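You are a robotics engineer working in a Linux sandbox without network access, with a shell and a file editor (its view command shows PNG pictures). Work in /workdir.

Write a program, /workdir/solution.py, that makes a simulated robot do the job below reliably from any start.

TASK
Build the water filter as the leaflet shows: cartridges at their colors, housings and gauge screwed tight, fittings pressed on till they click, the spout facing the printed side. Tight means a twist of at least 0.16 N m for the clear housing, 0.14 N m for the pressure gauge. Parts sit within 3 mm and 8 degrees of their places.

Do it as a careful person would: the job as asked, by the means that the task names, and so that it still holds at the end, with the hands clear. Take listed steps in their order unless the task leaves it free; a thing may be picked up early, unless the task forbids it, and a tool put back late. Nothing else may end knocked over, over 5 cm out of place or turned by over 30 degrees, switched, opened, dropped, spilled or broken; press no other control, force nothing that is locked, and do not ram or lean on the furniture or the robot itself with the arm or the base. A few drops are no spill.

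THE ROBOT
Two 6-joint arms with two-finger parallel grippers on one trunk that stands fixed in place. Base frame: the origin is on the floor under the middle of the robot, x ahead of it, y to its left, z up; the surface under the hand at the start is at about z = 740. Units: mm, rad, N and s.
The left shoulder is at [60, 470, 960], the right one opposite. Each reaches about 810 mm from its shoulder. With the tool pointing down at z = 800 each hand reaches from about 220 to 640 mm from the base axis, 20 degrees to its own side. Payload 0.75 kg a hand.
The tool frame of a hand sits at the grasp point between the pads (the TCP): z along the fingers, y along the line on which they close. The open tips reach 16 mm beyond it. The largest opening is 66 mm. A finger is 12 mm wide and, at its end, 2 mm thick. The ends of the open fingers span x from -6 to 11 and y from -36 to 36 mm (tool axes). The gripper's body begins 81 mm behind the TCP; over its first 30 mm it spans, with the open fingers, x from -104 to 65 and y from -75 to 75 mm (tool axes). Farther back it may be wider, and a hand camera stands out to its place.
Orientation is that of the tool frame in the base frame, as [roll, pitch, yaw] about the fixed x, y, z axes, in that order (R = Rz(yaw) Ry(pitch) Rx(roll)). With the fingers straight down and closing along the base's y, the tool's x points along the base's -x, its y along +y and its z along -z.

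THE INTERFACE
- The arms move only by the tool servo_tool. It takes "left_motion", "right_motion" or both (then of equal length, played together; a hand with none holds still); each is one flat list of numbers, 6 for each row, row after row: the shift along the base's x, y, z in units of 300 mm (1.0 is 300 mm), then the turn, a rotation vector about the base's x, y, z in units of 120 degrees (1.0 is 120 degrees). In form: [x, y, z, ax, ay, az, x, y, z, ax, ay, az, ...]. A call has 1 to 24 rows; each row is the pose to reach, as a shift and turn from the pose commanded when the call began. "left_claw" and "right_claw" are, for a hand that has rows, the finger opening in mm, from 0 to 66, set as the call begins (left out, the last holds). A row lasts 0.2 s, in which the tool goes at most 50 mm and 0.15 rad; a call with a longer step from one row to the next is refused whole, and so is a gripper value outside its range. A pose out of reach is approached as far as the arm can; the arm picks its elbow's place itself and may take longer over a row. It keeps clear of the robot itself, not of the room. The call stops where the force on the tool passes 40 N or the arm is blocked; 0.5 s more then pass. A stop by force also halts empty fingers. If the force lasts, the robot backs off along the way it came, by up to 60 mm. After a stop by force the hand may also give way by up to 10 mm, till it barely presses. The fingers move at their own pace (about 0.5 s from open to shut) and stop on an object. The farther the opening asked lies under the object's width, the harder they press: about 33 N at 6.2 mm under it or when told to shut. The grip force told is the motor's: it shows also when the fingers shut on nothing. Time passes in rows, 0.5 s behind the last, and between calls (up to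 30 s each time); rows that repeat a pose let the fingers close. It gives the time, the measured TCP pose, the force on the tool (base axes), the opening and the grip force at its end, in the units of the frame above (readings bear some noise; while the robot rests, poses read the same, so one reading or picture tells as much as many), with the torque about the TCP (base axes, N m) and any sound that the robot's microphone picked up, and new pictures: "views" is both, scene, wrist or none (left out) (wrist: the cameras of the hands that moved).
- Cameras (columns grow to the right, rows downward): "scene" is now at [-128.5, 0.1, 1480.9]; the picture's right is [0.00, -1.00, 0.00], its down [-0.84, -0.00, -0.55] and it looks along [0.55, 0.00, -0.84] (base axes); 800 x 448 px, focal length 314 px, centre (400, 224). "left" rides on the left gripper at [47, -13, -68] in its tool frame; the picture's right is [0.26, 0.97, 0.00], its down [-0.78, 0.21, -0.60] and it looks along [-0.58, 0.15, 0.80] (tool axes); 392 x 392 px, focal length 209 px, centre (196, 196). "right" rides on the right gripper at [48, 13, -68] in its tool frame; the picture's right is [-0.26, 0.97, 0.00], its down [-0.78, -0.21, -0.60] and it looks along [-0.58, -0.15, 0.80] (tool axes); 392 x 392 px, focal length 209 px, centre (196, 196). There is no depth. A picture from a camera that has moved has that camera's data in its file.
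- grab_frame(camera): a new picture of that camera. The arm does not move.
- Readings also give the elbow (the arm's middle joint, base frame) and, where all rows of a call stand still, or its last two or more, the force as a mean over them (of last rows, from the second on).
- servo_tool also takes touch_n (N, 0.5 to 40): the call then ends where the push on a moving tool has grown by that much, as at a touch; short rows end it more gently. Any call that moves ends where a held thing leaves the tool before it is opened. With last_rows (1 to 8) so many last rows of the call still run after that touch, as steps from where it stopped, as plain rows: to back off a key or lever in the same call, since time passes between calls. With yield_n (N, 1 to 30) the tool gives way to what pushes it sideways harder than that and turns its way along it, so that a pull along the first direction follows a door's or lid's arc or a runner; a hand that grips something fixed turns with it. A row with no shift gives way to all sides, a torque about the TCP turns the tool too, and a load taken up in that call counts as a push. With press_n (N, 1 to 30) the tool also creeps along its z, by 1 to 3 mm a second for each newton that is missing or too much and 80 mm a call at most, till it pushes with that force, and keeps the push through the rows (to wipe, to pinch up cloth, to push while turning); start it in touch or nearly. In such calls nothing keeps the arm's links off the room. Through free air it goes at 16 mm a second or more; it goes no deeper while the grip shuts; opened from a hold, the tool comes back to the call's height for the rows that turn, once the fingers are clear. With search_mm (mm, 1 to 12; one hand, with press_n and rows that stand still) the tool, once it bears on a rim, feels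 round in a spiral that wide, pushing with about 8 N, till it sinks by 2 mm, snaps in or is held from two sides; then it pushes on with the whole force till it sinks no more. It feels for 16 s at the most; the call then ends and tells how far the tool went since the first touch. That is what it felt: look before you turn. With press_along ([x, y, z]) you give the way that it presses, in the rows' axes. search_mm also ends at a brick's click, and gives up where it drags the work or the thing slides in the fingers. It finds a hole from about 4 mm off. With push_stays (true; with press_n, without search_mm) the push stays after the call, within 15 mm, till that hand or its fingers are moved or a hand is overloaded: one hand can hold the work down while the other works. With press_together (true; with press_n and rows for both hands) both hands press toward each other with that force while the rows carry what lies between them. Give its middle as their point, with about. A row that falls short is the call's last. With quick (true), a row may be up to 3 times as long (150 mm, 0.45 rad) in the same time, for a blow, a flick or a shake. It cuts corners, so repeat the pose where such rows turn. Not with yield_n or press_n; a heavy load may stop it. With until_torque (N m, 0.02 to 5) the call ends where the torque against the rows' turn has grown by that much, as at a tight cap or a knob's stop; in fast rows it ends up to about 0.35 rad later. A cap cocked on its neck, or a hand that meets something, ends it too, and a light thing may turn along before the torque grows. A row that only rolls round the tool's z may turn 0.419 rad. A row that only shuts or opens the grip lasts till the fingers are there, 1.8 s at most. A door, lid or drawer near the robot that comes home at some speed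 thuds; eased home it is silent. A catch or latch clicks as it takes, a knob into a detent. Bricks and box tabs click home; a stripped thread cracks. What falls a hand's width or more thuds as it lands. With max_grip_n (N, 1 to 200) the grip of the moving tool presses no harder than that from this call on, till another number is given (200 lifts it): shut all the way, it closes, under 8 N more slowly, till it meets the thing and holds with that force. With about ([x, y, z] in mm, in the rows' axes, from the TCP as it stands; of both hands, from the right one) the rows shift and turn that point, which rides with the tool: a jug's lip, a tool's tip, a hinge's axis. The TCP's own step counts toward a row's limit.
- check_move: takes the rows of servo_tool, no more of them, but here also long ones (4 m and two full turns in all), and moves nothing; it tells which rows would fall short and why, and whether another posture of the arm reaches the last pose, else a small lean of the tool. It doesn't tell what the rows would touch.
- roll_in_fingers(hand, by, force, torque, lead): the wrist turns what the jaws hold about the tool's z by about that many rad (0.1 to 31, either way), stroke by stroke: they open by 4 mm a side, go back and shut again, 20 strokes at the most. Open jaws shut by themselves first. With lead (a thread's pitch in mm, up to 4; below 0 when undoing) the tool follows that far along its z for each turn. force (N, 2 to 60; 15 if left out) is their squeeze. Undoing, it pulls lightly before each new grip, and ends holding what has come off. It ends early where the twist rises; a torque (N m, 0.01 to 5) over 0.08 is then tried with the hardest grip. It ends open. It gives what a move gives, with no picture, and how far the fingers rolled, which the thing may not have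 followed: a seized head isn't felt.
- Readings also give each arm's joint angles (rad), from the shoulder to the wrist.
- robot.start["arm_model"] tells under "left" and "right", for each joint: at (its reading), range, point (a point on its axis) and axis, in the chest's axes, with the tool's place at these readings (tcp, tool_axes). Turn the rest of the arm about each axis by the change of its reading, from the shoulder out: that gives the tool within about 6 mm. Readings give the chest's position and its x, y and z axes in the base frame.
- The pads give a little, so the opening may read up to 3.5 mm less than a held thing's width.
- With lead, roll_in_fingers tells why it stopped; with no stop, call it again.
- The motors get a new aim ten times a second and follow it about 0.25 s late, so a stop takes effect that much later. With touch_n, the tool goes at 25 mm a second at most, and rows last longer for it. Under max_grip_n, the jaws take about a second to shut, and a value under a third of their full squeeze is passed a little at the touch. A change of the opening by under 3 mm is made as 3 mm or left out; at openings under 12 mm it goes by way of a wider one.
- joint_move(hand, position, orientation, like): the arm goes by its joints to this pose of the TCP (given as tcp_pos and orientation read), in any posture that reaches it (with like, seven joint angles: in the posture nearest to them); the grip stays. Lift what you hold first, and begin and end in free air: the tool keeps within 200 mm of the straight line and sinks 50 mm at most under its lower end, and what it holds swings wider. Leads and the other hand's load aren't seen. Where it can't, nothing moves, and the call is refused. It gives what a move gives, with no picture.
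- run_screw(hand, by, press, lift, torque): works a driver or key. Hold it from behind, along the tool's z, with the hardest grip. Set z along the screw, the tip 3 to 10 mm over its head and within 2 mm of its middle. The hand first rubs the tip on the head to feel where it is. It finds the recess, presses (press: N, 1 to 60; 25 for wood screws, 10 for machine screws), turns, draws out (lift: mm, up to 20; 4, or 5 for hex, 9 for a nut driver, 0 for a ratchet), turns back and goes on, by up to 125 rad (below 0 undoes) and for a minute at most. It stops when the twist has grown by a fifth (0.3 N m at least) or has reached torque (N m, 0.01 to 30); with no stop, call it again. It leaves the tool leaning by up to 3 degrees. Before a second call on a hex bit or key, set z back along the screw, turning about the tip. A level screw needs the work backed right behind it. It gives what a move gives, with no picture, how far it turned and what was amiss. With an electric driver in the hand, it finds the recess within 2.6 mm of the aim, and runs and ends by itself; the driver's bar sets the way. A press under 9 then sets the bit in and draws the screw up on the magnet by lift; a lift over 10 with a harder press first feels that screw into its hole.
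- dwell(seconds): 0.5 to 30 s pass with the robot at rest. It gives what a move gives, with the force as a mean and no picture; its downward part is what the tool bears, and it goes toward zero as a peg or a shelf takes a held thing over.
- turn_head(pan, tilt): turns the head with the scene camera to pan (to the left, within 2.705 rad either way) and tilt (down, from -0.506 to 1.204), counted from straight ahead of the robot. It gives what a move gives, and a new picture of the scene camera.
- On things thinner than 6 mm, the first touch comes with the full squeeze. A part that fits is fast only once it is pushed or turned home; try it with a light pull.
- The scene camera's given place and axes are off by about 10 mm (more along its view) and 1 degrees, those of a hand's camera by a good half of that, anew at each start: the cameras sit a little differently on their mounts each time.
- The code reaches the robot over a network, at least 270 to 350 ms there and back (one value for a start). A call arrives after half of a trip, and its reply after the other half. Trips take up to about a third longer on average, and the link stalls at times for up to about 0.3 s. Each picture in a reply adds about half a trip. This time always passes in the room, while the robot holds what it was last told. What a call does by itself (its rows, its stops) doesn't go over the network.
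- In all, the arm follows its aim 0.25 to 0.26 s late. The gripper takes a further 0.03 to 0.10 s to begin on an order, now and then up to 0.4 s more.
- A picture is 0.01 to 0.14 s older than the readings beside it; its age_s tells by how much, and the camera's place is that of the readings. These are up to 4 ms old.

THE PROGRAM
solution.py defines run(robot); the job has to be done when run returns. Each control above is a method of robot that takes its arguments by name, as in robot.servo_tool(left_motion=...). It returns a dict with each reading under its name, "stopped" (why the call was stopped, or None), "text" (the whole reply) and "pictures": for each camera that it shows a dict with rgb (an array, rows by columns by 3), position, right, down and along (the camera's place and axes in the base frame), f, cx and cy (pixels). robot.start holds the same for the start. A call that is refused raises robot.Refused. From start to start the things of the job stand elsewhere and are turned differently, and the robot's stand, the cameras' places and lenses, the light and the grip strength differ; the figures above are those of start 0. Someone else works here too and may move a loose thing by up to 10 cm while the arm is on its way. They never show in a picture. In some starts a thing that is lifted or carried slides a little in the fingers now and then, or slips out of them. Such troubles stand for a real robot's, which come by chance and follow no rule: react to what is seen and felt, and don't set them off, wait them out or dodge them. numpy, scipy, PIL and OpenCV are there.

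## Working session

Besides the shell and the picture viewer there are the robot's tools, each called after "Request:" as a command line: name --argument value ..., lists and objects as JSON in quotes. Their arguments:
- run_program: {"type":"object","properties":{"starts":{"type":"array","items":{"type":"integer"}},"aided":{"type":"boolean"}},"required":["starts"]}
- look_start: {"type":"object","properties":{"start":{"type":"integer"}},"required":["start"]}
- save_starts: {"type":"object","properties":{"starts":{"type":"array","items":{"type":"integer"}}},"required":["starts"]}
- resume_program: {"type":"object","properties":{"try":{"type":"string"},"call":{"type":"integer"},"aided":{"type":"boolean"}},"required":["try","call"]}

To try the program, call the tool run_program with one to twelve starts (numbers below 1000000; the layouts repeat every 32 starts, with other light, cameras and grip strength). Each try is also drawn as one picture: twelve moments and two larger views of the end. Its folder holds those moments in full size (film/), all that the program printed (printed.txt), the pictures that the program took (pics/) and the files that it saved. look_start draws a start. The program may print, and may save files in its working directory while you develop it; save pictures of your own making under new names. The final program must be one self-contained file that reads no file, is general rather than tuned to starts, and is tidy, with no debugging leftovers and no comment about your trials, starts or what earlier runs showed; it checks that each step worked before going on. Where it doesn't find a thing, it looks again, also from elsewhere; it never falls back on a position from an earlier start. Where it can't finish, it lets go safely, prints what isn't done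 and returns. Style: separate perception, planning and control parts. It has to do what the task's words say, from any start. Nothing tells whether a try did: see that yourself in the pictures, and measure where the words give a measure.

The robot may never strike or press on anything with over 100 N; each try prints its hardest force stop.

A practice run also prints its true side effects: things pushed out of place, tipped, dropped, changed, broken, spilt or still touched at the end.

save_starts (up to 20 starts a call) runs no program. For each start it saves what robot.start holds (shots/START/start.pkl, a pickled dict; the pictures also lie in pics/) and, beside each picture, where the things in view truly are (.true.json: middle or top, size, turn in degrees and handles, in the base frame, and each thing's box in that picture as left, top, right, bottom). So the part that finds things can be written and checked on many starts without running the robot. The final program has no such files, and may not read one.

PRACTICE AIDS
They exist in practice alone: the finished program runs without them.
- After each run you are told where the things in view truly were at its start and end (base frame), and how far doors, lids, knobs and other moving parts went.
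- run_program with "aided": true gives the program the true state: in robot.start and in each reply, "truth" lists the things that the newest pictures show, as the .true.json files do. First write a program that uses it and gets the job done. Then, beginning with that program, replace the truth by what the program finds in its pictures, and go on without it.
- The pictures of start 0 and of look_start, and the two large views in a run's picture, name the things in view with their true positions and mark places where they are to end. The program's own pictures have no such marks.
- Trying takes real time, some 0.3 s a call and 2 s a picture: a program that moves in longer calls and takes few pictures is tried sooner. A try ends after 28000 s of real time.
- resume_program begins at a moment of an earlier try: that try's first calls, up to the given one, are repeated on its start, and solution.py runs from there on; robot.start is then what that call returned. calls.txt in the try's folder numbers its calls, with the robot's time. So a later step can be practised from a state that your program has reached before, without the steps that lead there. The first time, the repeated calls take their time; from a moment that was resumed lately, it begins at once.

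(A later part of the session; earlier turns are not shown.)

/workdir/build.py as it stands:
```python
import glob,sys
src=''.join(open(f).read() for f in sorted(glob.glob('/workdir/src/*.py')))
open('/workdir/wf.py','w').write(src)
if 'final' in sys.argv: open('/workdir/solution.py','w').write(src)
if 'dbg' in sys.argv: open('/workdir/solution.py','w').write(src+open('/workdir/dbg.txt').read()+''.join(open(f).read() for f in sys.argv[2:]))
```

```bash
cd /workdir && cat src/32*.py
```

```text
MOST_WRIST_BEND = 2.12


@dataclass
class Move:
    """One pick and place. `turn` picks one of the part's poses that are alike; `rest` is None if it goes on the base."""
    hand: str
    grasp: Grasp
    turn: np.ndarray
    target: np.ndarray
    rest: int
    cost: float


@dataclass
class Clearing:
    """An area that a part is to be put out of, marked by pieces, and the pose that the base is going to have."""
    pieces: list
    base: np.ndarray


def built(base, places):
    """The pieces of a base at this pose that carries the parts of these places."""
    return [(solid, base) for solid in BASE.solids] + [
        (solid, base @ place.mount(place.lodge)) for place in places for solid in place.kind.solids]


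class Planner:
    """Chooses hands, grasps, resting spots and ways. `restlessness` blurs the costs, so that what failed is not repeated."""
    REGRASP_COST = 2.5

    def __init__(self, world):
        self.world, self.calibration = world, world.calibration
        self.dice, self.restlessness = np.random.default_rng(0), 0.0

    def relief(self, *without):
        return Relief(self.world.pieces(without))

    def pose_costs(self, hand, T, opening, relief, rise=25.0, lean_weight=1.0):
        """The cost of working with the tool at each pose, which is entered from `rise` above."""
        flat = T.reshape(-1, 4, 4)
        costs = np.where(lean(flat) < 95 * DEG, lean_weight * (lean(flat) / 0.8) ** 2 + (flat[:, 2, 1] / 0.4) ** 2, np.inf)
        for height, back in ((0, 0), (rise, 0), (4, HOVER)):
            alive = np.flatnonzero(np.isfinite(costs))
            costs[alive] += posture_cost(self.calibration.joints(hand, raised(backed(flat[alive], back), height))) / 3
        alive = np.flatnonzero(np.isfinite(costs))
        costs[alive] += np.array([np.inf, 1.2, 0.5, 0])[relief.room(flat[alive], opening)]
        costs += self.restlessness * (self.dice.random() + self.dice.random(len(costs)))
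        return costs.reshape(T.shape[:-2])

    def grasp_costs(self, kind, poses, relief, **options):
        """Costs for part poses of any shape, with two more axes: hand and grasp."""
        return np.stack([np.stack([self.pose_costs(hand, poses @ grasp.tool, grasp.opening, relief, **options)
                                   for grasp in grasps_of(kind)], -1) for hand in HANDS], -2)

    def free_spots(self, kind, rest, relief):
        """Spots on the table with room for a part, spread out and at all turns, and the cost of their crowding."""
        outline = carry(kind.rests[rest], kind.vertices).astype(np.float32)
        outline = outline[ConvexHull(outline[:, :2]).vertices]
        outline = np.linspace(outline, np.roll(outline, 1, 0), 4, endpoint=False).reshape(-1, 3)
        outline = outline[np.unique(np.round(outline[:, :2] / 15), axis=0, return_index=True)[1]]
        grid = np.array(list(product(np.arange(250, 680, 15.0), np.arange(-600, 601, 15.0))))
        gaps = cv2.distanceTransform((relief.heights == 0).astype(np.uint8), cv2.DIST_L2, 5) * relief.CELL
        spots, rooms = [], []
        for yaw in np.linspace(0, 2 * np.pi, 18 if len(kind.yaws(kind.rests[rest])) > 1 else 1, endpoint=False):
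            points = carry(on_table(*grid.T, yaw), np.vstack([outline, outline / 2]))
            room = gaps[tuple(np.moveaxis(relief.cells(points), -1, 0))].min(1) * self.world.lies_on_table(points, 30).all(1)
            while room.max() > 22:
                x, y = grid[room.argmax()]
                spots.append(on_table(x, y, yaw))
                rooms.append(room.max())
                room[length(grid - (x, y)) < 0.25 * abs(y) + 35] = 0
        return np.reshape(spots, (-1, 4, 4)), (1 - np.array(rooms) / 70).clip(0)

    def resting_costs(self, kind, rest, relief):
        """Poses to put a part down in (spot, alike) and the costs of holding it there."""
        spots, crowding = self.free_spots(kind, rest, relief)
        states = kind.alike(spots @ kind.rests[rest], 24 if rest == 0 else 4)
        wobble = 8.0 * (kind is SPOUT and rest == 0)
        return states, self.grasp_costs(kind, states, relief) + crowding.reshape(-1, 1, 1, 1) + wobble

    def transfer(self, thing, place, postures, clearing=None):
        """The first move of the cheapest way to get a part to its place, by way of the table where that is better.

        With a clearing, that move has to end on the table, outside of it.
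        """
        kind, grasps, around = thing.kind, grasps_of(thing.kind), self.relief(thing)
        turns = kind.alike(np.eye(4))
        picks = self.grasp_costs(kind, thing.pose @ turns, around)
        if np.isinf(picks).all():
            return None
        for h, hand in enumerate(HANDS):
            q = self.calibration.joints(hand, thing.pose @ turns[:, None] @ np.array([grasp.tool for grasp in grasps]))
            picks[:, h] += 0.05 * np.nan_to_num(np.abs(q - postures[hand])[..., 3:].sum(-1))
        seats = kind.alike((clearing.base if clearing else self.world.base.pose) @ place.mount(place.release))
        inserts = self.grasp_costs(kind, seats, Relief([]) if clearing else around, lean_weight=4.0,
                                   rise=place.entry - place.release + 20)
        inserts[..., [not grasp.final for grasp in grasps]] = np.inf
        onward, tables = inserts.min(0), []
        options = [] if clearing else [(onward, seats[inserts.argmin(0)], None)]
        relief = Relief(self.world.pieces([thing]) + clearing.pieces) if clearing else around
        for rest in range(len(kind.rests)):
            if options and min((picks.min(0) + ends).min() for ends, _, _ in options) < (9 if rest else self.REGRASP_COST):
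                break
            tables.append(self.resting_costs(kind, rest, relief))
            for table_rest, (states, costs) in [*enumerate(tables)] * 3:
                if len(states):
                    worth = (costs + onward).min((1, 2, 3), keepdims=True).clip(0, 30 if clearing else np.inf)
                    puts = (costs + worth + self.REGRASP_COST).reshape(-1, *onward.shape)
                    options.append((puts.min(0), states.reshape(-1, 4, 4)[puts.argmin(0)], table_rest))
                    onward = np.minimum(onward, puts.min(0))
        totals = picks.min(0) + np.reshape([ends for ends, _, _ in options], (-1, *onward.shape))
        for k, h, g in np.argwhere(np.isfinite(totals))[np.argsort(totals[np.isfinite(totals)])[:20]]:
            _, targets, rest = options[k]
            hand, tool, turn = HANDS[h], grasps[g].tool, turns[picks[:, h, g].argmin()]
            over = raised(targets[h, g], 20 if rest is not None else place.entry - place.release + 15)
            if self.route(hand, *self.calibration.joints(hand, np.array([thing.pose @ turn, over]) @ tool), around,
                          grasps[g].width, carry(inverse(tool), kind.skin)) is not None:
                return Move(hand, grasps[g], turn, targets[h, g], rest, totals[k, h, g])
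        return None

    def refuge(self, hand, start, thing, held, opening):
        """Where a hand can put down the part that it holds: its pose there and its rest; None if nowhere."""
        kind, relief, options = thing.kind, self.relief(thing), []
        for rest, resting in enumerate(kind.rests):
            spots, crowding = self.free_spots(kind, rest, relief)
            states = kind.alike(spots @ resting)
            costs = self.pose_costs(hand, states @ inverse(held), opening, relief) + crowding[:, None]
            options += [(costs[k], states[k], rest) for k in zip(*np.nonzero(np.isfinite(costs)))]
        for _, target, rest in sorted(options, key=lambda item: item[0])[:20]:
            goal = self.calibration.joints(hand, raised(target, 20) @ inverse(held))
            if self.route(hand, start, goal, relief, opening, carry(held, kind.skin)) is not None:
                return target, rest
        return None

    def can_take(self, thing, relief):
        return np.isfinite(self.grasp_costs(thing.kind, thing.kind.alike(thing.pose), relief)).any()

    def hemmed_in(self, base, places):
        """The loose parts that the base, standing at this pose, would keep the hands from when their turn comes."""
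        last = {place.kind: k for k, place in enumerate(places)}
        return [thing for thing in self.world.loose() if length(thing.pose[:2, 3] - base[:2, 3]) < 380
                and not self.can_take(thing, Relief(self.world.leaflet.pieces + built(base, places[:last[thing.kind]])))]

    def obstacle(self, thing):
        """A loose part whose removal would let a hand get at the thing, or help to; None if there is none."""
        near = sorted((other for other in self.world.loose() if other is not thing),
                      key=lambda other: length(other.pose[:2, 3] - thing.pose[:2, 3]))[:6]
        for count in range(1, len(near) + 1):
            if self.can_take(thing, self.relief(thing, *near[:count])):
                return near[count - 1]
        return None

    def best_pose(self, poses, opening, relief, hands=HANDS, **options):
        """The hand and the tool pose that suit best, or None."""
        costs = np.array([self.pose_costs(hand, poses, opening, relief, **options) for hand in hands])
        h, k = np.unravel_index(costs.argmin(), costs.shape)
        return (hands[h], poses[k]) if np.isfinite(costs[h, k]) else None

    def screwing(self, head, opening, relief):
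        """The hand, and the range of its last joint, to turn a part whose head is at this point (tool straight down)."""
        best = (0, None)
        for hand in HANDS:
            q = np.tile(self.calibration.joints(hand, pose(*head) @ rot_y(np.pi)), (31, 1))
            q[:, 5] = np.linspace(-150, 150, 31) * DEG
            if np.isfinite(posture_cost(q[15])):
                free = relief.room(self.calibration.tool(hand, q), opening) > 0
                edges = np.flatnonzero(np.diff(np.r_[0, free, 0])).reshape(-1, 2)
                for first, end in edges[np.diff(edges)[:, 0] > 6]:
                    best = max(best, (end - first + 10 / (1 + posture_cost(q[15])), (hand, q[first, 5], q[end - 1, 5])),
                               key=lambda item: item[0])
        return best[1]

    # ---- ways

    def lifted(self, hand, q, height, radius):
        """Postures from q straight up by `height`, drawn in where the arm would get too stretched, then to `radius`."""
        T, shoulder = self.calibration.tool(hand, q), self.calibration.shoulder(hand)[:3, 3]
        wrist = T[:3, 3] - HAND_LENGTH * T[:3, 2] - shoulder
        rises = np.r_[np.arange(12, min(height, 40), 12), np.arange(45, height, 30), height]
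        radii = np.minimum(length(wrist[:2]), np.sqrt(max(597, length(wrist)) ** 2 - (wrist[2] + rises) ** 2))
        rises, radii = np.r_[rises, height], np.r_[radii, min(radii[-1], radius)]
        shifts = np.outer(radii / length(wrist[:2]) - 1, wrist[:2])
        way = np.vstack([q, self.calibration.joints(hand, pose(*shifts.T, rises) @ T)])
        way[:, 4] = way[:, 4].clip(None, max(q[4], MOST_WRIST_BEND))
        return way

    def route(self, hand, start, goal, relief, opening, load=None):
        """Postures that lead from start to goal over all things; `load` are points of a held part (tool frame)."""
        points = np.vstack([finger_points(round(opening)), BODY_POINTS] + ([] if load is None else [load]))
        lowest = [carry(self.calibration.tool(hand, q), points)[:, 2].min() for q in (start, goal)]
        far = length(forward(start)[:2, 3] - forward(goal)[:2, 3]) > 150
        heights = np.roll(np.arange(30, 280, 30), -3 * far)
        for margin, radius, cruise in product((25, 12), (600, 430, 300), TABLE_Z + heights):
            up, down = (self.lifted(hand, q, max(cruise - z, 0), radius) for q, z in zip((start, goal), lowest))
            across = np.linspace(up[-1], down[-1], 30)
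            if not ((across > JOINT_LOW) & (across < JOINT_HIGH)).all() or np.vstack([up, down])[:, 4].min() < 0.25:
                continue
            ends = np.vstack([part for way in (up, down) for part in (np.linspace(way[-2], way[-1], 8), way[way[:, 4] == MOST_WRIST_BEND])])
            if (relief.clear(carry(self.calibration.tool(hand, across), points), margin, margin).all()
                    and relief.clear(carry(self.calibration.tool(hand, ends), points), margin / 2).all()):
                way = np.vstack([up, up[-1:], down[-1:], down[::-1]])
                return way[np.r_[True, length(np.diff(way, axis=0)) > 1e-4]][1:]
        return None

    def lookout(self, hand, work, thing):
        """A posture near the working pose from which the hand's camera sees the thing well, from above."""
        best, mount, relief = (-np.inf, None), self.calibration.mount(hand), self.relief()
        points = carry(thing.pose, thing.kind.skin)
        top = max(points[:, 2].max(), TABLE_Z + thing.kind.height * (thing.doubt >= UNCONFIRMED))
        for swing, back, rise in product((0, 25, 50), (55, 90, 130), (0, 25, 50, 90)):
            T = raised(backed(work @ rot_y(-swing * DEG), back), rise)
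            q = self.calibration.joints(hand, T)
            seen, sight = carry(inverse(T @ mount), points), points.mean(0) - (T @ mount)[:3, 3]
            above = carry(T, finger_points(MAX_OPENING))[:, 2].min() > top + 12
            if above and np.isfinite(posture_cost(q)) and relief.room(T[None], MAX_OPENING)[0] > 1:
                score = (np.mean((np.abs(seen[:, :2]) < 0.85 * seen[:, 2:]).all(1)) - (back + rise + swing) / 600
                         + min(-sight[2] / length(sight), 0.85) + self.restlessness * self.dice.random() / 2)
                best = max(best, (score, q), key=lambda item: item[0])
        return best[1]

    def viewpoints(self, hand, point, relief, distances=(260, 420), count=1200):
        """Safe postures, high over the table, from which the hand's camera looks at a point."""
        dice, mount = np.random.default_rng(1), self.calibration.mount(hand)
        offset = point - SHOULDER[hand][:3, 3]
        T = (rot_z(np.arctan2(offset[1], offset[0]) + dice.uniform(-1, 1, count))
             @ rot_y(np.pi - dice.uniform(0, 0.9, count)) @ rot_z(dice.uniform(-2.8, 2.8, count)))
        sight = carry(T @ mount, (0, 0.22, 1)) - (T @ mount)[:, :3, 3]
        T = pose(*(point - sight * dice.uniform(*distances, (count, 1)) - (T @ mount)[:, :3, 3]).T) @ T
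        q = self.calibration.joints(hand, T)
        points = carry(T, np.vstack([finger_points(MAX_OPENING), BODY_POINTS])[::3])
        return q[(posture_cost(q) < 1.5) & (sight[:, 2] < -0.65) & relief.clear(points, 40, 165)]

    def overlook(self, point, distances=(260, 420)):
        """The hand and the posture that look down on a point most steeply, or None."""
        relief = self.relief()
        views = [(self.calibration.camera(hand, q)[2, 2] + length(SHOULDER[hand][:3, 3] - point) / 1000
                  + self.restlessness * self.dice.random() / 2, hand, q)
                 for hand in HANDS for q in self.viewpoints(hand, point, relief, distances)]
        return min(views, key=lambda item: item[0])[1:] if views else None

    def glances(self, point):
        """For each hand some posture from which it sees a point close by."""
        relief = self.relief()
        views = [(hand, self.viewpoints(hand, point, relief, (170, 260))) for hand in HANDS]
        return [(hand, self.dice.choice(postures)) for hand, postures in views if len(postures)]

    def calibration_postures(self, hand, relief, count):
        """Views of the base that together tell most about the arm's errors."""
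        candidates = self.viewpoints(hand, carry(self.calibration.base, (0, 0, PLATE_TOP)), relief)[:120]
        weights = [self.calibration.sensitivity(lambda: self.calibration.camera(hand, q)) / np.repeat((0.5, 0.003), 3)[:, None]
                   for q in candidates]
        covariance, chosen = np.diag(Calibration.PRIOR ** 2), []
        for _ in range(min(count, len(candidates))):
            k = np.argmax([np.linalg.det(np.eye(6) + A @ covariance @ A.T) for A in weights])
            A = weights[k]
            covariance = covariance - covariance @ A.T @ np.linalg.solve(np.eye(6) + A @ covariance @ A.T, A @ covariance)
            chosen.append(candidates[k])
        return sorted(chosen, key=lambda q: q[5])

    # ---- where the base should stand

    def base_costs(self, bases, places):
        """How hard the open steps would be with the base at each of these poses."""
        total = np.zeros(len(bases))
        for place in places:
            at = carry(bases, (*place.xy, 0))
            total += ((290 - at[:, 0]).clip(0) / 20) ** 2
            total += ((110 - np.abs(carry(inverse(self.world.leaflet.pose), at)[:, 0])).clip(0) / 40) ** 2
            if place.kind is SPOUT:
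                tools = [grasp.tool for grasp in grasps_of(SPOUT) if grasp.final and grasp.tool[1, 2] < -0.7]
                poses, relief = bases[:, None] @ place.mount(place.release) @ tools, Relief(self.world.leaflet.pieces)
                total += 2 * np.min([self.pose_costs(hand, poses, 56, relief, 40, 0) for hand in HANDS], (0, 2)).clip(0, 25)
                continue
            sources = [thing.pose[:2, 3] for thing in self.world.loose(place.kind)]
            upright = 520 if place.kind is HOUSING else 545
            limit = upright + {HOUSING: 42, GAUGE: 25}.get(place.kind, 130)
            costs = []
            for hand in HANDS:
                shoulder = SHOULDER[hand][:2, 3]
                reach = length(at[:, :2] - shoulder)
                relay = np.mean([np.clip((length(source - shoulder) - 580) / 60, 0, 2.5) for source in sources] or [0])
                costs.append(((reach - upright + 15).clip(0) / 60) ** 2 + relay * (1 if place.kind.stands else 0.4)
                             + (reach > limit) * (15 + (reach - limit) / 10))
            total += np.min(costs, 0)
        corners = carry(bases, [(x, y, 0) for x in (-150, 150) for y in (-68, 68)])
        return np.where((self.world.lies_on_table(corners, 12) & (corners[..., 0] > 215)).all(1), total, 1e4)

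    def base_drags(self, places):
        """Ways to drag the base to a better place: (poses on the way, parts that are in the way), best first."""
        base, shifts = self.calibration.base, np.arange(-260, 261, 20.0)
        steps = np.array(list(product(shifts, shifts, np.arange(-120, 121, 10) * DEG)))
        pivot = carry(base, (*POSTS[1], 0))

        def dragged(step):
            return pose(*pivot) @ pose(step[..., 0], step[..., 1]) @ rot_z(step[..., 2]) @ pose(*-pivot) @ base

        gains = min(self.base_costs(base[None], places)[0], 300) - self.base_costs(dragged(steps), places) - (
            3 + length(steps[:, :2]) / 100 + 1.5 * np.abs(steps[:, 2]))
        things = self.world.loose() + [self.world.leaflet]
        skins = [carry(thing.pose, thing.kind.skin) for thing in things]
        skins = [skin[skin[:, 2] < skin[:, 2].min() + 80][:, :3] for skin in skins]
        skins = [skin[np.unique(np.round(skin[:, :2] / 10), axis=0, return_index=True)[1]] for skin in skins]
        firsts = np.cumsum([0] + [len(skin) for skin in skins[:-1]])
        points = np.vstack(skins)
        needed = np.minimum(base_gaps(base[None], points)[0] - 3, 18)
        ranked = []
        for k in np.argsort(-gains)[:2500]:
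            if gains[k] <= max([0] + sorted(item[0] for item in ranked)[-40:-39]):
                break
            way = dragged(steps[k] * np.linspace(0, 1, 9)[:, None])
            hit = np.add.reduceat((base_gaps(way, points) < needed).any(0), firsts) > 0
            blockers = [thing for thing, flag in zip(things, hit) if flag]
            if not hit[-1] and gains[k] > 3 * len(blockers):
                ranked.append((gains[k] - 3 * len(blockers), way, blockers))
        return [item[1:] for item in sorted(ranked, key=lambda item: -item[0])[:40]]

    def base_grasp(self, way, without):
        """The hand and grasp to drag the base along these poses, or None."""
        grasps = grasps_of(BASE)
        tools = np.array([grasp.tool for grasp in grasps])
        here, around = self.relief(*without), self.relief(self.world.base, *without)
        costs = np.array([self.pose_costs(hand, way[0] @ tools, MAX_OPENING, here) for hand in HANDS])
        costs += np.abs(carry(tools, PAD)[:, 0]) / 40
        for h, hand in enumerate(HANDS):
            alive = np.flatnonzero(np.isfinite(costs[h]))
            poses = way[::2, None] @ tools[alive]
            q = np.nan_to_num(self.calibration.joints(hand, poses))
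            costs[h, alive] += self.pose_costs(hand, poses, MAX_OPENING, around).mean(0) + 6 * (1.05 - q[..., 2].min(0)).clip(0)
            costs[h, alive[(np.abs(np.diff(q, axis=0)) > 1).any((0, 2))]] = np.inf
        h, g = np.unravel_index(costs.argmin(), costs.shape)
        return (HANDS[h], grasps[g]) if np.isfinite(costs[h, g]) else None


def base_gaps(bases, points):
    """Distances of points from the base plate, for each of its poses."""
    beyond = np.abs(carry(inverse(bases), points)[..., :2]) - (150, 68)
    return length(beyond.clip(0)) + beyond.max(-1).clip(None, 0)
```

```bash
cd /workdir && cat src/40*.py; cat dbg.txt; cat dv.py; cat ed.py; cat sq.py; cat x_exp.py
```

```text
# ========================================================================================= control

class Mishap(Exception):
    """A step did not go as it should."""


class Overload(Mishap):
    """The robot stopped at its force limit; in a stretched arm, friction makes up most of that force."""


class Link:
    """The connection to the robot, its newest reading, and whether a click was heard."""

    def __init__(self, robot):
        self.robot, self.reading, self.clicked = robot, robot.start, False

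    def call(self, control, **arguments):
        try:
            self.reading = getattr(self.robot, control)(**arguments)
        except self.robot.Refused as refusal:
            raise Mishap(f'{control} was refused: {refusal}')
        self.clicked |= any(word in str(self.reading.get('heard', '')) for word in ('snap', 'click'))
        return self.reading

    def overview(self):
        return self.call('turn_head', pan=0.0, tilt=0.87)


STIFFNESS = np.array([43, 265, 227, 10.4, 37.1, 10.4])
EVERY_JOINT = np.ones(6)


class Arm:
    """One soft arm. A joint moves only once its command is beyond the edge of a band of friction around it.

    Poses are true tool poses; `point` is the point of the tool frame that has to be exact.
    """

    def __init__(self, link, hand, calibration):
        self.link, self.hand, self.calibration = link, hand, calibration
        self.bias, self.drag = np.zeros((2, 6)), 5.0
        self.resync()

    def read(self, name):
        return self.link.reading[f'{self.hand}_{name}']

    @property
    def q(self):
        return joint_reading(self.link.reading, self.hand)

    @property
    def tool(self):
        return self.calibration.tool(self.hand, self.q)

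    @property
    def width(self):
        return self.read('gripper_width')

    def posture(self, T):
        q = self.calibration.joints(self.hand, T)
        if not ((q > JOINT_LOW) & (q < JOINT_HIGH)).all():
            raise Mishap('a pose is out of reach')
        return q

    def error(self, T, point):
        tool = self.tool
        return np.r_[carry(T, point) - carry(tool, point), rotation_vector(T @ inverse(tool))]

    def edge(self, q, direction):
        """How far the commands lead the joints when these just slide in the given directions (0: rest mid-band)."""
        weight = gravity_torques(q)
        middle = weight * (0, -0.16, -0.09, -0.56, -0.3, 0) + (0, -0.17, 0, 0, 0, 0)
        half = np.array([0.16, 0.5 + 0.08 * abs(weight[1]), 0.44, 0.15, 0.22, 0.21])
        return (middle + direction * half) * DEG + self.bias[0] * (1 - direction) / 2 + self.bias[1] * (1 + direction) / 2

    def bearing(self):
        """The upward force on the tool, from the torque of the shoulder, less that joint's friction on the way down."""
        axes, origins, frames = joint_axes(self.q)
        return -axes[1] @ np.cross(origins[3], self.read('ft_force')) / length(frames[-1][:2, 3]) - self.drag

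    # ---- commands

    def resync(self):
        """Makes the robot's commanded pose a known one, at which the arm rests."""
        self.command = self.q + self.edge(self.q, 0 * EVERY_JOINT)
        T = SHOULDER[self.hand] @ forward(self.command)
        self.link.call('joint_move', hand=self.hand, position=T[:3, 3].tolist(),
                       orientation=Rotation.from_matrix(T[:3, :3]).as_euler('xyz').tolist(),
                       like=np.insert(self.command * JOINT_SIGN[self.hand], 2, 0).tolist())

    @staticmethod
    def subdivide(commands):
        """The rows that lead through the commands without a step that is too long."""
        rows = []
        for start, end in zip(commands, commands[1:]):
            most_turn, count = (0.4 if np.allclose(start[:5], end[:5], 0, 1e-9) else 0.14), 1
            while True:
                poses = forward(np.linspace(start, end, count + 1))
                steps = np.array([between(A, B) for A, B in zip(poses, poses[1:])])
                excess = max(length(steps[:, :3]).max() / 45, length(steps[:, 3:]).max() / most_turn,
                             np.abs(end - start).max() / count / 0.4)
                if excess <= 1:
                    break
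                count = int(count * excess) + 1
            rows += list(np.linspace(start, end, count + 1)[1:])
        return rows

    def send(self, commands, claw=None, **options):
        """Plays joint commands. False if a torque limit ended them."""
        rows = self.subdivide([self.command, *commands])
        if claw is not None:
            options[self.hand + '_claw'] = float(claw)
        while rows:
            count, start = len(rows) if len(rows) <= 24 else 18, forward(self.command)
            motion = [np.r_[(T - start)[:3, 3] / 300, rotation_vector(T @ inverse(start)) / (120 * DEG)]
                      for T in forward(rows[:count])]
            reading = self.link.call('servo_tool', **{self.hand + '_motion': np.ravel(motion).tolist()}, **options)
            self.command, rows = rows[count - 1], rows[count:]
            if reading['stopped'] or 'out of reach' in reading['text']:
                miss = between(forward(self.command), forward(self.q))
                self.resync()
                if 'the torque grew' in str(reading['stopped']):
                    return False
                if 'passed its limit' in str(reading['stopped']):
                    raise Overload(reading['stopped'])
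                if reading['stopped'] or length(miss[:3]) > 20 or length(miss[3:]) > 0.2:
                    raise Mishap(reading['stopped'] or 'a pose is out of reach')
        return True

    def follow(self, postures, **options):
        """Goes through free air by way of these postures, and learns about friction from where it ends."""
        start = self.q
        steps = np.diff([start, *postures], axis=0)
        commands = [q + self.edge(q, (step / max(0.04 * np.abs(step).max(), 0.02 * DEG)).clip(-1, 1))
                    for q, step in zip(postures, steps)]
        self.send(commands + commands[-1:], **options)
        last, direction = steps[-1], np.sign(steps[-1])
        miss = self.command - self.q - self.edge(self.q, direction)
        sliding = np.abs(last) > max(0.15 * DEG, 0.04 * np.abs(last).max())
        for joint in np.flatnonzero(sliding & (np.abs(miss) < 0.6 * DEG)):
            self.bias[int(last[joint] > 0), joint] += 0.15 * miss[joint]
        self.bias = self.bias.clip(-0.35 * DEG, 0.35 * DEG)
        if last[1] > 0.2 * DEG and self.q[1] - start[1] > DEG:
            self.drag += 0.3 * self.bearing()

    def line(self, T, step=12.0, **options):
        start = self.tool
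        change = between(start, T)
        count = int(max(length(change[:3]) / step, length(change[3:]) / 0.12)) + 1
        self.follow([self.posture(blend(start, T, share)) for share in np.linspace(0, 1, count + 1)[1:]], **options)

    def relax(self):
        self.send([self.q + self.edge(self.q, 0 * EVERY_JOINT)])

    def photograph(self):
        self.send([self.command], views='wrist')
        return self.link.reading

    def grip(self, force):
        self.send([self.command] * (4 if force > 100 else 8 if force > 8 else 14), claw=0, max_grip_n=force)

    def open(self, opening):
        self.send([self.command] * 3, claw=opening, max_grip_n=200)

    def roll(self, angle, pace, **options):
        count = int(abs(angle) / pace) + 1
        return self.send(self.command + np.outer(np.linspace(0, angle, count + 1)[1:], np.eye(6)[5]), **options)

    def strain(self, q, force, point):
        """The command at which the tool, standing at q, presses with the force.

        The elbow rests mid-band, as its friction would read as a large force.
        """
        lead = jacobian(q, point)[:3].T @ force / 1000 / STIFFNESS
        return q + self.edge(q, (lead / (0.3 * DEG)).clip(-1, 1) * (1, 1, 0, 1, 1, 1)) + lead

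    def twisting(self):
        """The torque (N m) with which the wrist's last joint pulls beyond its friction."""
        return STIFFNESS[5] * (self.command - self.q - self.edge(self.q, EVERY_JOINT))[5]

    # ---- fine motion

    def correction(self, J, wanted, reluctance, joints):
        """The joint motion that gives the wanted one, preferring joints that are about to slide, and the lead it needs."""
        q, count = self.q, len(joints)
        lead = self.command - q
        slack = np.r_[(self.edge(q, EVERY_JOINT) - lead)[joints], (lead - self.edge(q, -EVERY_JOINT))[joints]].clip(0)
        penalty = np.diag(1 / np.tile(reluctance, 2) / DEG + slack / (0.37 * DEG) ** 2)
        both = nnls(np.vstack([np.hstack([J, -J]), penalty]), np.r_[wanted, np.zeros(2 * count)], maxiter=500)[0]
        motion = both[:count] - both[count:]
        lead = np.where(motion > 0, slack[:count], -slack[count:]) * np.where(np.abs(motion) > 0.3 * DEG, 1, 0.7)
        return np.where(np.abs(motion) > 0.02 * DEG, 0.8 * motion + lead, 0)

    def nudge(self, T, point):
        weights = 1 / np.array([0.3, 0.3, 0.7, 0.5 * DEG, 0.5 * DEG, 0.7 * DEG])
        self.send([self.command + self.correction(jacobian(self.q, point) * weights[:, None], self.error(T, point) * weights,
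                                                  np.full(6, 1.5), np.arange(6))])

    def settle(self, T, point, tolerance=0.7, tries=8):
        for _ in range(tries):
            if length(self.error(T, point) / (1, 1, 2, 1.7 * DEG, 1.7 * DEG, 2.5 * DEG)) < tolerance:
                break
            self.nudge(T, point)

    def glide(self, T, point, step=3.0, limit=4.0):
        """Creeps straight down to T until it meets something; gives the height that is left."""
        left = -self.error(T, point)[2]
        for _ in range(12 + int(left)):
            if left < 0.6:
                break
            self.nudge(raised(T, max(0, left - step)), point)
            before, left = left, -self.error(T, point)[2]
            if before - left < 0.3 * min(step, before) and self.bearing() > limit:
                break
        return left

    def line_up(self, T, point):
        """Sets all joints but the shoulder so that the shoulder alone will bring the tool down to T."""
        weights, others = 1 / np.array([0.2, 0.2, 0.6 * DEG, 0.6 * DEG, DEG]), np.array([0, 2, 3, 4, 5])
        for _ in range(14):
            q = self.q
            resting = (q + self.edge(q, 0 * EVERY_JOINT))[2]
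            for _ in range(3):
                q[1] += (carry(T, point) - carry(self.calibration.tool(self.hand, q), point))[2] / jacobian(q, point)[2, 1]
            tool, J, command = self.calibration.tool(self.hand, q), jacobian(q, point), self.command.copy()
            error = np.r_[(carry(T, point) - carry(tool, point))[:2], rotation_vector(T @ inverse(tool))]
            if length(error[:2]) > 0.4 or length(error[2:4]) > 1.2 * DEG:
                J = np.delete(J - np.outer(J[:, 1], J[2] / J[2, 1]), 2, 0)[:, others]
                command[others] += self.correction(J * weights[:, None], error * weights, (0.7, 0.4, 1.5, 1.5, 1.5), others)
            elif abs(command[2] - resting) < 0.15 * DEG:
                break
            if command[2] == self.command[2]:
                command[2] = resting
            self.send([command])

    def sink(self, T, point, step=2.0, limit=4.0):
        """Lowers the tool by the shoulder alone to the height of T, until it meets something; gives the height left."""
        left = -self.error(T, point)[2]
        for _ in range(30):
            if left < 0.5:
                break
            q, command = self.q, self.command.copy()
            command[1] = max(command[1], (q + self.edge(q, EVERY_JOINT))[1] - 0.1 * DEG)
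            command[1] -= min(left, step) / jacobian(q, point)[2, 1]
            self.send([command])
            before, left = left, -self.error(T, point)[2]
            if before - left < 0.3 * min(step, before) and self.bearing() > limit:
                break
        return left

    def enter(self, T, point, depth, limit):
        """Passes through T, exactly just below it, and goes on down by `depth`; gives the depth that is left."""
        self.line(raised(T, 5), 5)
        self.line_up(raised(T, -1), point)
        return self.sink(raised(T, -depth), point, limit=limit)

    def haul(self, poses):
        """Pulls something heavy along the tool poses, taking most of its weight off the table meanwhile."""
        start, lift, stops = self.tool, jacobian(self.q, PAD)[:3].T @ (0, 0, 5) / 1000 / STIFFNESS, 0
        lead = lift
        for T in raised(np.array([start, start, *poses, poses[-1]]), 2):
            q = self.posture(T)
            command = q + self.edge(q, ((q - self.q) / (0.3 * DEG)).clip(-1, 1)) + lead
            try:
                self.send(np.linspace(self.command, command, 4 + int(abs(q - self.q)[2] / (0.7 * DEG)))[1:])
                lead = (lead + 0.5 * (q - self.q)).clip(-HAUL_TORQUES / STIFFNESS, HAUL_TORQUES / STIFFNESS)
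            except Overload:
                lead, stops = lift, stops + 1
                if stops > 3:
                    raise
        self.line(poses[-1])


HAUL_TORQUES = np.array([5, 4, 3, 1.5, 2, 1])


# ---------------- DEBUG TAIL
import pickle as _pk, time as _tm, traceback as _tb, os as _os, builtins as _bi
np.set_printoptions(precision=1, suppress=True, linewidth=200)
_OUT = None
def wrapped(angle): return (angle + np.pi) % (2 * np.pi) - np.pi
def say(*a): _bi.print(*a, file=_OUT, flush=True)
_NAMES = {'blue cap': 'blue centering cap', 'spout': 'chrome spout'}
_S = dict(job=None, n=0, truth=[], pic=0, t0=0)
def _truth(kind, p):
    T = [t for t in _S['truth'] if t['name'] == _NAMES.get(kind.name, kind.name)]
    return min(T, key=lambda t: length(np.array(t['centre']) - p)) if T else None
def _terr(kind, T):
    c = carry(T, (0, 0, kind.height / 2)); t = _truth(kind, c)
    if t is None or length(np.array(t['centre']) - c) > 60: return 'notruth'
    return 'est-true %s tilt %s/%.0f' % (c - t['centre'] - _S.get('off', 0), t.get('tilt'), np.arccos(np.clip(T[2, 2], -1, 1)) / DEG)
def _wrap(cls, name, after=None, before=None):
    f = getattr(cls, name)
    def g(*a, **k):
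        if before: before(*a, **k)
        r = f(*a, **k)
        if after: after(r, *a, **k)
        return r
    setattr(cls, name, staticmethod(g) if isinstance(cls.__dict__[name], staticmethod) else g)
def _state():
    w = _S['job'].world; c = w.calibration
    return dict(cal=(c.state.copy(), c.covariance.copy(), c.mounts), table=w.table.pose, leaflet=w.leaflet.pose, base=w.base.pose,
                parts=[(t.pose, t.rest, t.doubt, None if t.mount is None else t.mount.copy()) for t in w.parts], wood=dict(w.wood))
def _call(r, link, control, **k):
    _S['n'] += 1
    if r.get('truth'): _S['truth'] = r['truth']
    if r.get('heard'): say('      heard', r['heard'])
    if r.get('stopped'): say('      STOP', r['stopped'][:90])
    if 'out of reach' in r['text']: say('      REACH', [l for l in r['text'].split('\n') if 'out of reach' in l])
    if r.get('pictures') and _S['job']:
        _S['pic'] += 1; _pk.dump((r, _state()), open('p%03d.pkl' % _S['pic'], 'wb'))
_wrap(Link, 'call', _call)
def _sent(r, a, *x, **k):
    with open('c.txt', 'a') as f: _bi.print(_S['n'], a.hand[0], *(a.command / DEG).round(3), *(a.q / DEG).round(3), *a.read('ft_force'), *a.read('wrist_torque'), a.width, file=f)
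_wrap(Arm, 'send', _sent)
def _at(): return '[%d p%d %.0fs]' % (_S['n'], _S['pic'], _tm.time() - _S['t0'])
def _fs(f): return 'FAIL' if f is None else 'share %.2f n%d' % (f.share, f.points)
_wrap(World, 'refine', lambda r, w, v, t, rad: say('    refine p%d' % _S['pic'], t.kind.name, 'r%.0f' % rad, 'ok' if r else 'FAIL', _fs(_S.get('fit')), t.spot[:2, 3], 'rest', t.rest, _terr(t.kind, t.pose)))
_wrap(World, 'measure', lambda r, w, v, t, c: say('    measure p%d' % _S['pic'], t.kind.name, 'ok' if r else 'FAIL', _fs(_S['fit']), '%s %s' % (between(_S['mp'], _S['fit'].pose) / np.repeat((1, DEG), 3), _terr(t.kind, _S['fit'].pose))), lambda w, v, t, c: _S.update(mp=t.pose))
_wrap(World, 'sits', lambda r, w, v, p: say('    sits', r, _at()))
_wrap(World, 'caught', lambda r, w, v, p: say('    caught', _fs(r), between(w.base.pose @ p.seat, r.pose) / np.repeat((1, DEG), 3)))
_wrap(World, 'measure_held', lambda r, w, v, t, c: say('    held p%d' % _S['pic'], t.kind.name, _fs(r), '' if r is None else '%s %s' % (between(t.pose, r.pose) / np.repeat((1, DEG), 3), _terr(t.kind, r.pose))))
def _ob(w, *a, **k): _S['b'] = w.calibration.base
def _oa(r, w, v, *a, **k):
    t = _truth(BASE, w.base.pose[:3, 3]); b = w.base.pose
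    if r and t and length(v.camera[:3, 3] - b[:3, 3]) < 500: _S['off'] = np.r_[b[:2, 3] - t['centre'][:2], 0]
    if not _S.get('quiet'): say('    base p%d' % _S['pic'], _fs(_S.get('fit')) if r else 'FAIL ' + _fs(_S.get('fit')), 'moved', between(_S['b'], b)[[0, 1, 5]] / (1, 1, DEG), '' if t is None else 'est-true %s %.1f' % (b[:2, 3] - t['centre'][:2], wrapped(heading(b) - t['yaw'] * DEG) / DEG))
_wrap(World, 'observe_base', _oa, _ob)
_wrap(View, 'fit', lambda r, *a, **k: _S.update(fit=r))
_wrap(World, 'calibrate', lambda r, *a: (_S.update(quiet=0), say('  calibrated', r, _at())), lambda *a: _S.update(quiet=1))
def _db(w, *a): _S['miss'] = w.missing()
_wrap(World, 'discover', lambda r, w, *a: _S['miss'] and say('    discover p%d' % _S['pic'], [(t.kind.name, None if t.pose is None else t.spot[:2, 3].round().tolist()) for t in _S['miss']] if len(_S['miss']) < 9 else [t.kind.name for t in w.missing()]), _db)
def _mv(j, t, m):
    T = t.pose @ m.turn @ m.grasp.tool
    say('  pick', t.kind.name, m.hand, 'cost %.1f' % m.cost, 'grasp', grasps_of(t.kind).index(m.grasp), 'w', m.grasp.width, 'lean %.0f>%.0f' % (lean(T) / DEG, lean(m.target @ m.grasp.tool) / DEG), 'to', m.target[:2, 3], 'rest', m.rest, _at())
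_wrap(Job, 'pick', None, _mv)
_wrap(Job, 'close_on', lambda r, j, a, T, g: say('    gripped w %.1f err' % a.width, a.error(T, PAD) / np.repeat((1, DEG), 3), 'q', (a.q / DEG).round(), _at()))
def _snap(j, p):
    say('STEP', p, 'part' if p.part else '', 'seen' * int(p.seen), 'fixed' * int(p.fixed), _at())
    _pk.dump((_state(), [(None if q.part is None else j.world.parts.index(q.part), q.fixed, q.seen) for q in j.places], {h: (a.command, a.bias, a.drag) for h, a in j.arms.items()}), open('s%d.pkl' % _S['n'], 'wb'))
_wrap(Job, 'advance', None, _snap)
_wrap(Job, 'drag', lambda r, j, way, h, g: say('    dragged', between(way[-1], j.world.base.pose) / np.repeat((1, DEG), 3), _at()), lambda j, way, h, g: say('  drag', h, way[0][:2, 3], way[-1][:2, 3], 'turn %.0f' % (wrapped(heading(way[-1]) - heading(way[0])) / DEG), 'lean %.0f' % (lean(g.tool) / DEG), _at()))
_wrap(Arm, 'enter', lambda r, a, T, p, *d: say('    enter left %.1f' % r, a.error(T, p) / np.repeat((1, DEG), 3), 'F %.1f' % a.bearing(), 'q', (a.q / DEG).round(), _at()))
_wrap(Arm, 'glide', lambda r, a, T, p, *x: say('    glide left %.1f' % r, a.error(T, p) / np.repeat((1, DEG), 3), 'F %.1f' % a.bearing(), _at()))
_wrap(Job, 'press', lambda r, j, a, *x: say('    press', j.link.clicked, 'dz %.1f F %.1f' % (a.tool[2, 3] - _S['z'], a.bearing()), 'ft', a.read('ft_force'), _at()), lambda j, a, *x: _S.update(z=a.tool[2, 3]))
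_wrap(Job, 'tighten', lambda r, a: say('    tighten', r, 'tw %.2f' % a.twisting(), 'M', a.read('wrist_torque')[2], 'turn %.1f' % ((a.q[5] - _S['z']) / DEG), 'total %.2f' % (_S.pop('roll', 0) / 2 / np.pi), _at()), lambda a: _S.update(z=a.q[5]))
_wrap(Arm, 'roll', lambda r, a, ang, *x, **k: k and _S.update(roll=_S.get('roll', 0) + a.q[5] - _S['q6']), lambda a, *x, **k: _S.update(q6=a.q[5]))
def print(*a): say('!!', *a, _at()); _bi.print(*a)
def run(robot):
    global _OUT
    _OUT = open('t.txt', 'w'); _S['t0'] = _tm.time()
    try:
        job = _S['job'] = MAKE(robot)
        SETUP(job)
        job.run()
    except Exception:
        say(_tb.format_exc()); _bi.print('CRASH')
def SETUP(job): pass

def MAKE(robot): return Job(robot)
def _resumed(robot, file):
    d = _pk.load(open('/workdir/runs/' + file, 'rb'))
    st = d[1] if '/p' in file else d[0]
    W = World.__new__(World); c = W.calibration = Calibration.__new__(Calibration); c.state, c.covariance, c.mounts = st['cal']
    W.table = Thing(TABLE, st['table']); W.leaflet = Thing(LEAFLET, st['leaflet']); W.base = Thing(BASE, st['base']); W.refuted = []; W.wood = st['wood']
    W.parts = [Thing(k, *p) for k, p in zip(PARTS, st['parts'])]
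    init = World.__init__; World.__init__ = lambda self, start: self.__dict__.update(W.__dict__)
    job = Job(robot); World.__init__ = init
    if '/s' in file:
        for p, (i, *f) in zip(job.places, d[1]): p.part, p.fixed, p.seen = None if i is None else job.world.parts[i], bool(f[0] and p.fixing), f[-1]
        for h, a in job.arms.items(): a.bias, a.drag = d[2][h][1:]
        job.survey = lambda: True
    return job
import os,pickle,glob,time,sys
os.system('python3 /workdir/build.py')
from wf import *
np.set_printoptions(precision=2,suppress=True,linewidth=170)
def data(s): return pickle.load(open(glob.glob(f'/workdir/runs/02[34]_start{s}/log.pkl')[0],'rb'))
def campose(p): return frame(np.array([p['right'],p['down'],p['along']]).T,p['position'])
def tr(L,name): return [t for t in L[2]['o']['truth'] if t['name']==name]
def draw(view,items,z=2,rot=False,txt=''):
    "items: (solids,T,others)"
    im=cv2.resize(view.image[:,:,::-1].clip(0,255).astype(np.uint8),None,fx=z,fy=z,interpolation=cv2.INTER_CUBIC)
    for solids,T,oth in items:
        P,px,n,st=view.outline(solids,T,oth)
        if not len(P): continue
        d,c=view.edge_offsets(px,n,st,2.5)
        for p,g in zip(px,(abs(d)<1)&(c>.2)): cv2.circle(im,tuple(int(round(v)) for v in (p+.5)*z-.5),1 if z>1.4 else 0,(0,255,0) if g else (0,0,255),-1)
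    if rot: im=im[::-1,::-1].copy()
    cv2.putText(im,txt,(4,14),0,.45,(0,255,255)); return im
def sheet(ims,cols,out='/workdir/v/a.png'):
    ims=list(ims)
    while len(ims)%cols: ims.append(np.zeros_like(ims[0]))
    cv2.imwrite(out,np.vstack([np.hstack(ims[i:i+cols]) for i in range(0,len(ims),cols)]))
def getcal(s):
    cal=Calibration.__new__(Calibration); cal.state,cal.covariance,cal.mounts=pickle.load(open('/workdir/cals.pkl','rb'))[s]; return cal
def sview(cal,L):
    p=L[2]['o']['pictures']['scene']; v=View(p,cal.scene_camera(p))
    v.wood=np.median(v.colours[v.mask([(box((350,700),(-450,450),(739,740),'wood'),np.eye(4))])],0); return v
def restore(st):
    W=World.__new__(World); c=W.calibration=Calibration.__new__(Calibration); c.state,c.covariance,c.mounts=st['cal']
    W.table=Thing(TABLE,st['table']); W.leaflet=Thing(LEAFLET,st['leaflet']); W.base=Thing(BASE,st['base']); W.refuted=[]; W.wood=st['wood']
    W.parts=[Thing(k,*p) for k,p in zip(PARTS,st['parts'])]; return W
def rundir(r): return glob.glob('/workdir/runs/%s'%(r if '_' in str(r) else '%03d_*'%int(r)))[0]
def pic(r,n):
    o,st=pickle.load(open(rundir(r)+'/p%03d.pkl'%n,'rb')); W=restore(st); return W,W.view(o,list(o['pictures'])[0]),o
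def snap(r,n):
    st,pl,a=pickle.load(open(rundir(r)+'/s%d.pkl'%n,'rb')); W=restore(st); P=leaflet_steps()
    for p,(i,*f) in zip(P,pl): p.part,p.fixed,p.seen=None if i is None else W.parts[i],bool(f[0] and p.fixing),f[-1]
    return W,P
def park(h): return PARKED[h]

def wrapped(angle): return (angle + np.pi) % (2 * np.pi) - np.pi
def sub(f,a,b,n=1):
    f='/workdir/src/'+f; s=open(f).read(); assert s.count(a)>=1,(f,a); open(f,'w').write(s.replace(a,b,n))
def span(f,a,b,new):
    f='/workdir/src/'+f; s=open(f).read(); i=s.index(a); j=s.index(b,i) if b else len(s); open(f,'w').write(s[:i]+new+s[j:])
# show pictures: sq.py cols zoom run:n[o]...
from dv import *
z=float(sys.argv[2]); ims=[]
for a in sys.argv[3:]:
    r,n=a.split(':'); r=r.replace('_','_start')
    W,v,o=pic(r,int(n.rstrip('o')))
    im=draw(v,[(t.kind.look(t.rest if t.mount is None else 0),t.pose,W.pieces([t])+v.screens) for t in W.parts+[W.base] if t.pose is not None and n[-1]=='o'],z,rot=v.size[0]<500,txt=a)
    if ims and im.shape!=ims[0].shape: im=cv2.resize(im,ims[0].shape[1::-1])
    ims.append(im)
sheet(ims,int(sys.argv[1]))

def MAKE(robot):
    return _resumed(robot, '032_start9/p026.pkl' if 'start9' in _os.getcwd() else '032_start14/s226.pkl')
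def SETUP(job):
    job.survey = lambda: True
    job.places = job.places if 'start9' in _os.getcwd() else job.places[:1]
    if 'start9' in _os.getcwd(): job.advance = lambda p: True
    else: job.position_base = lambda: True
_press = Job.press
def press(self, arm, point, most, *a):
    q = arm.q
    for force in (6, 9):
        for trim in (0, -0.3, -0.6, -0.9, -0.3, 0):
            c = arm.strain(q, force * np.r_[0.4 * arm.tool[:2, 2], -1], point); c[2] += trim * DEG
            arm.send([c] * 2); say('   ', force, trim, ((arm.q - q) / DEG).round(2).tolist(), arm.read('ft_force'), '%.1f' % arm.bearing(), self.link.clicked)
    _press(self, arm, point, most, *a)
Job.press = press
```

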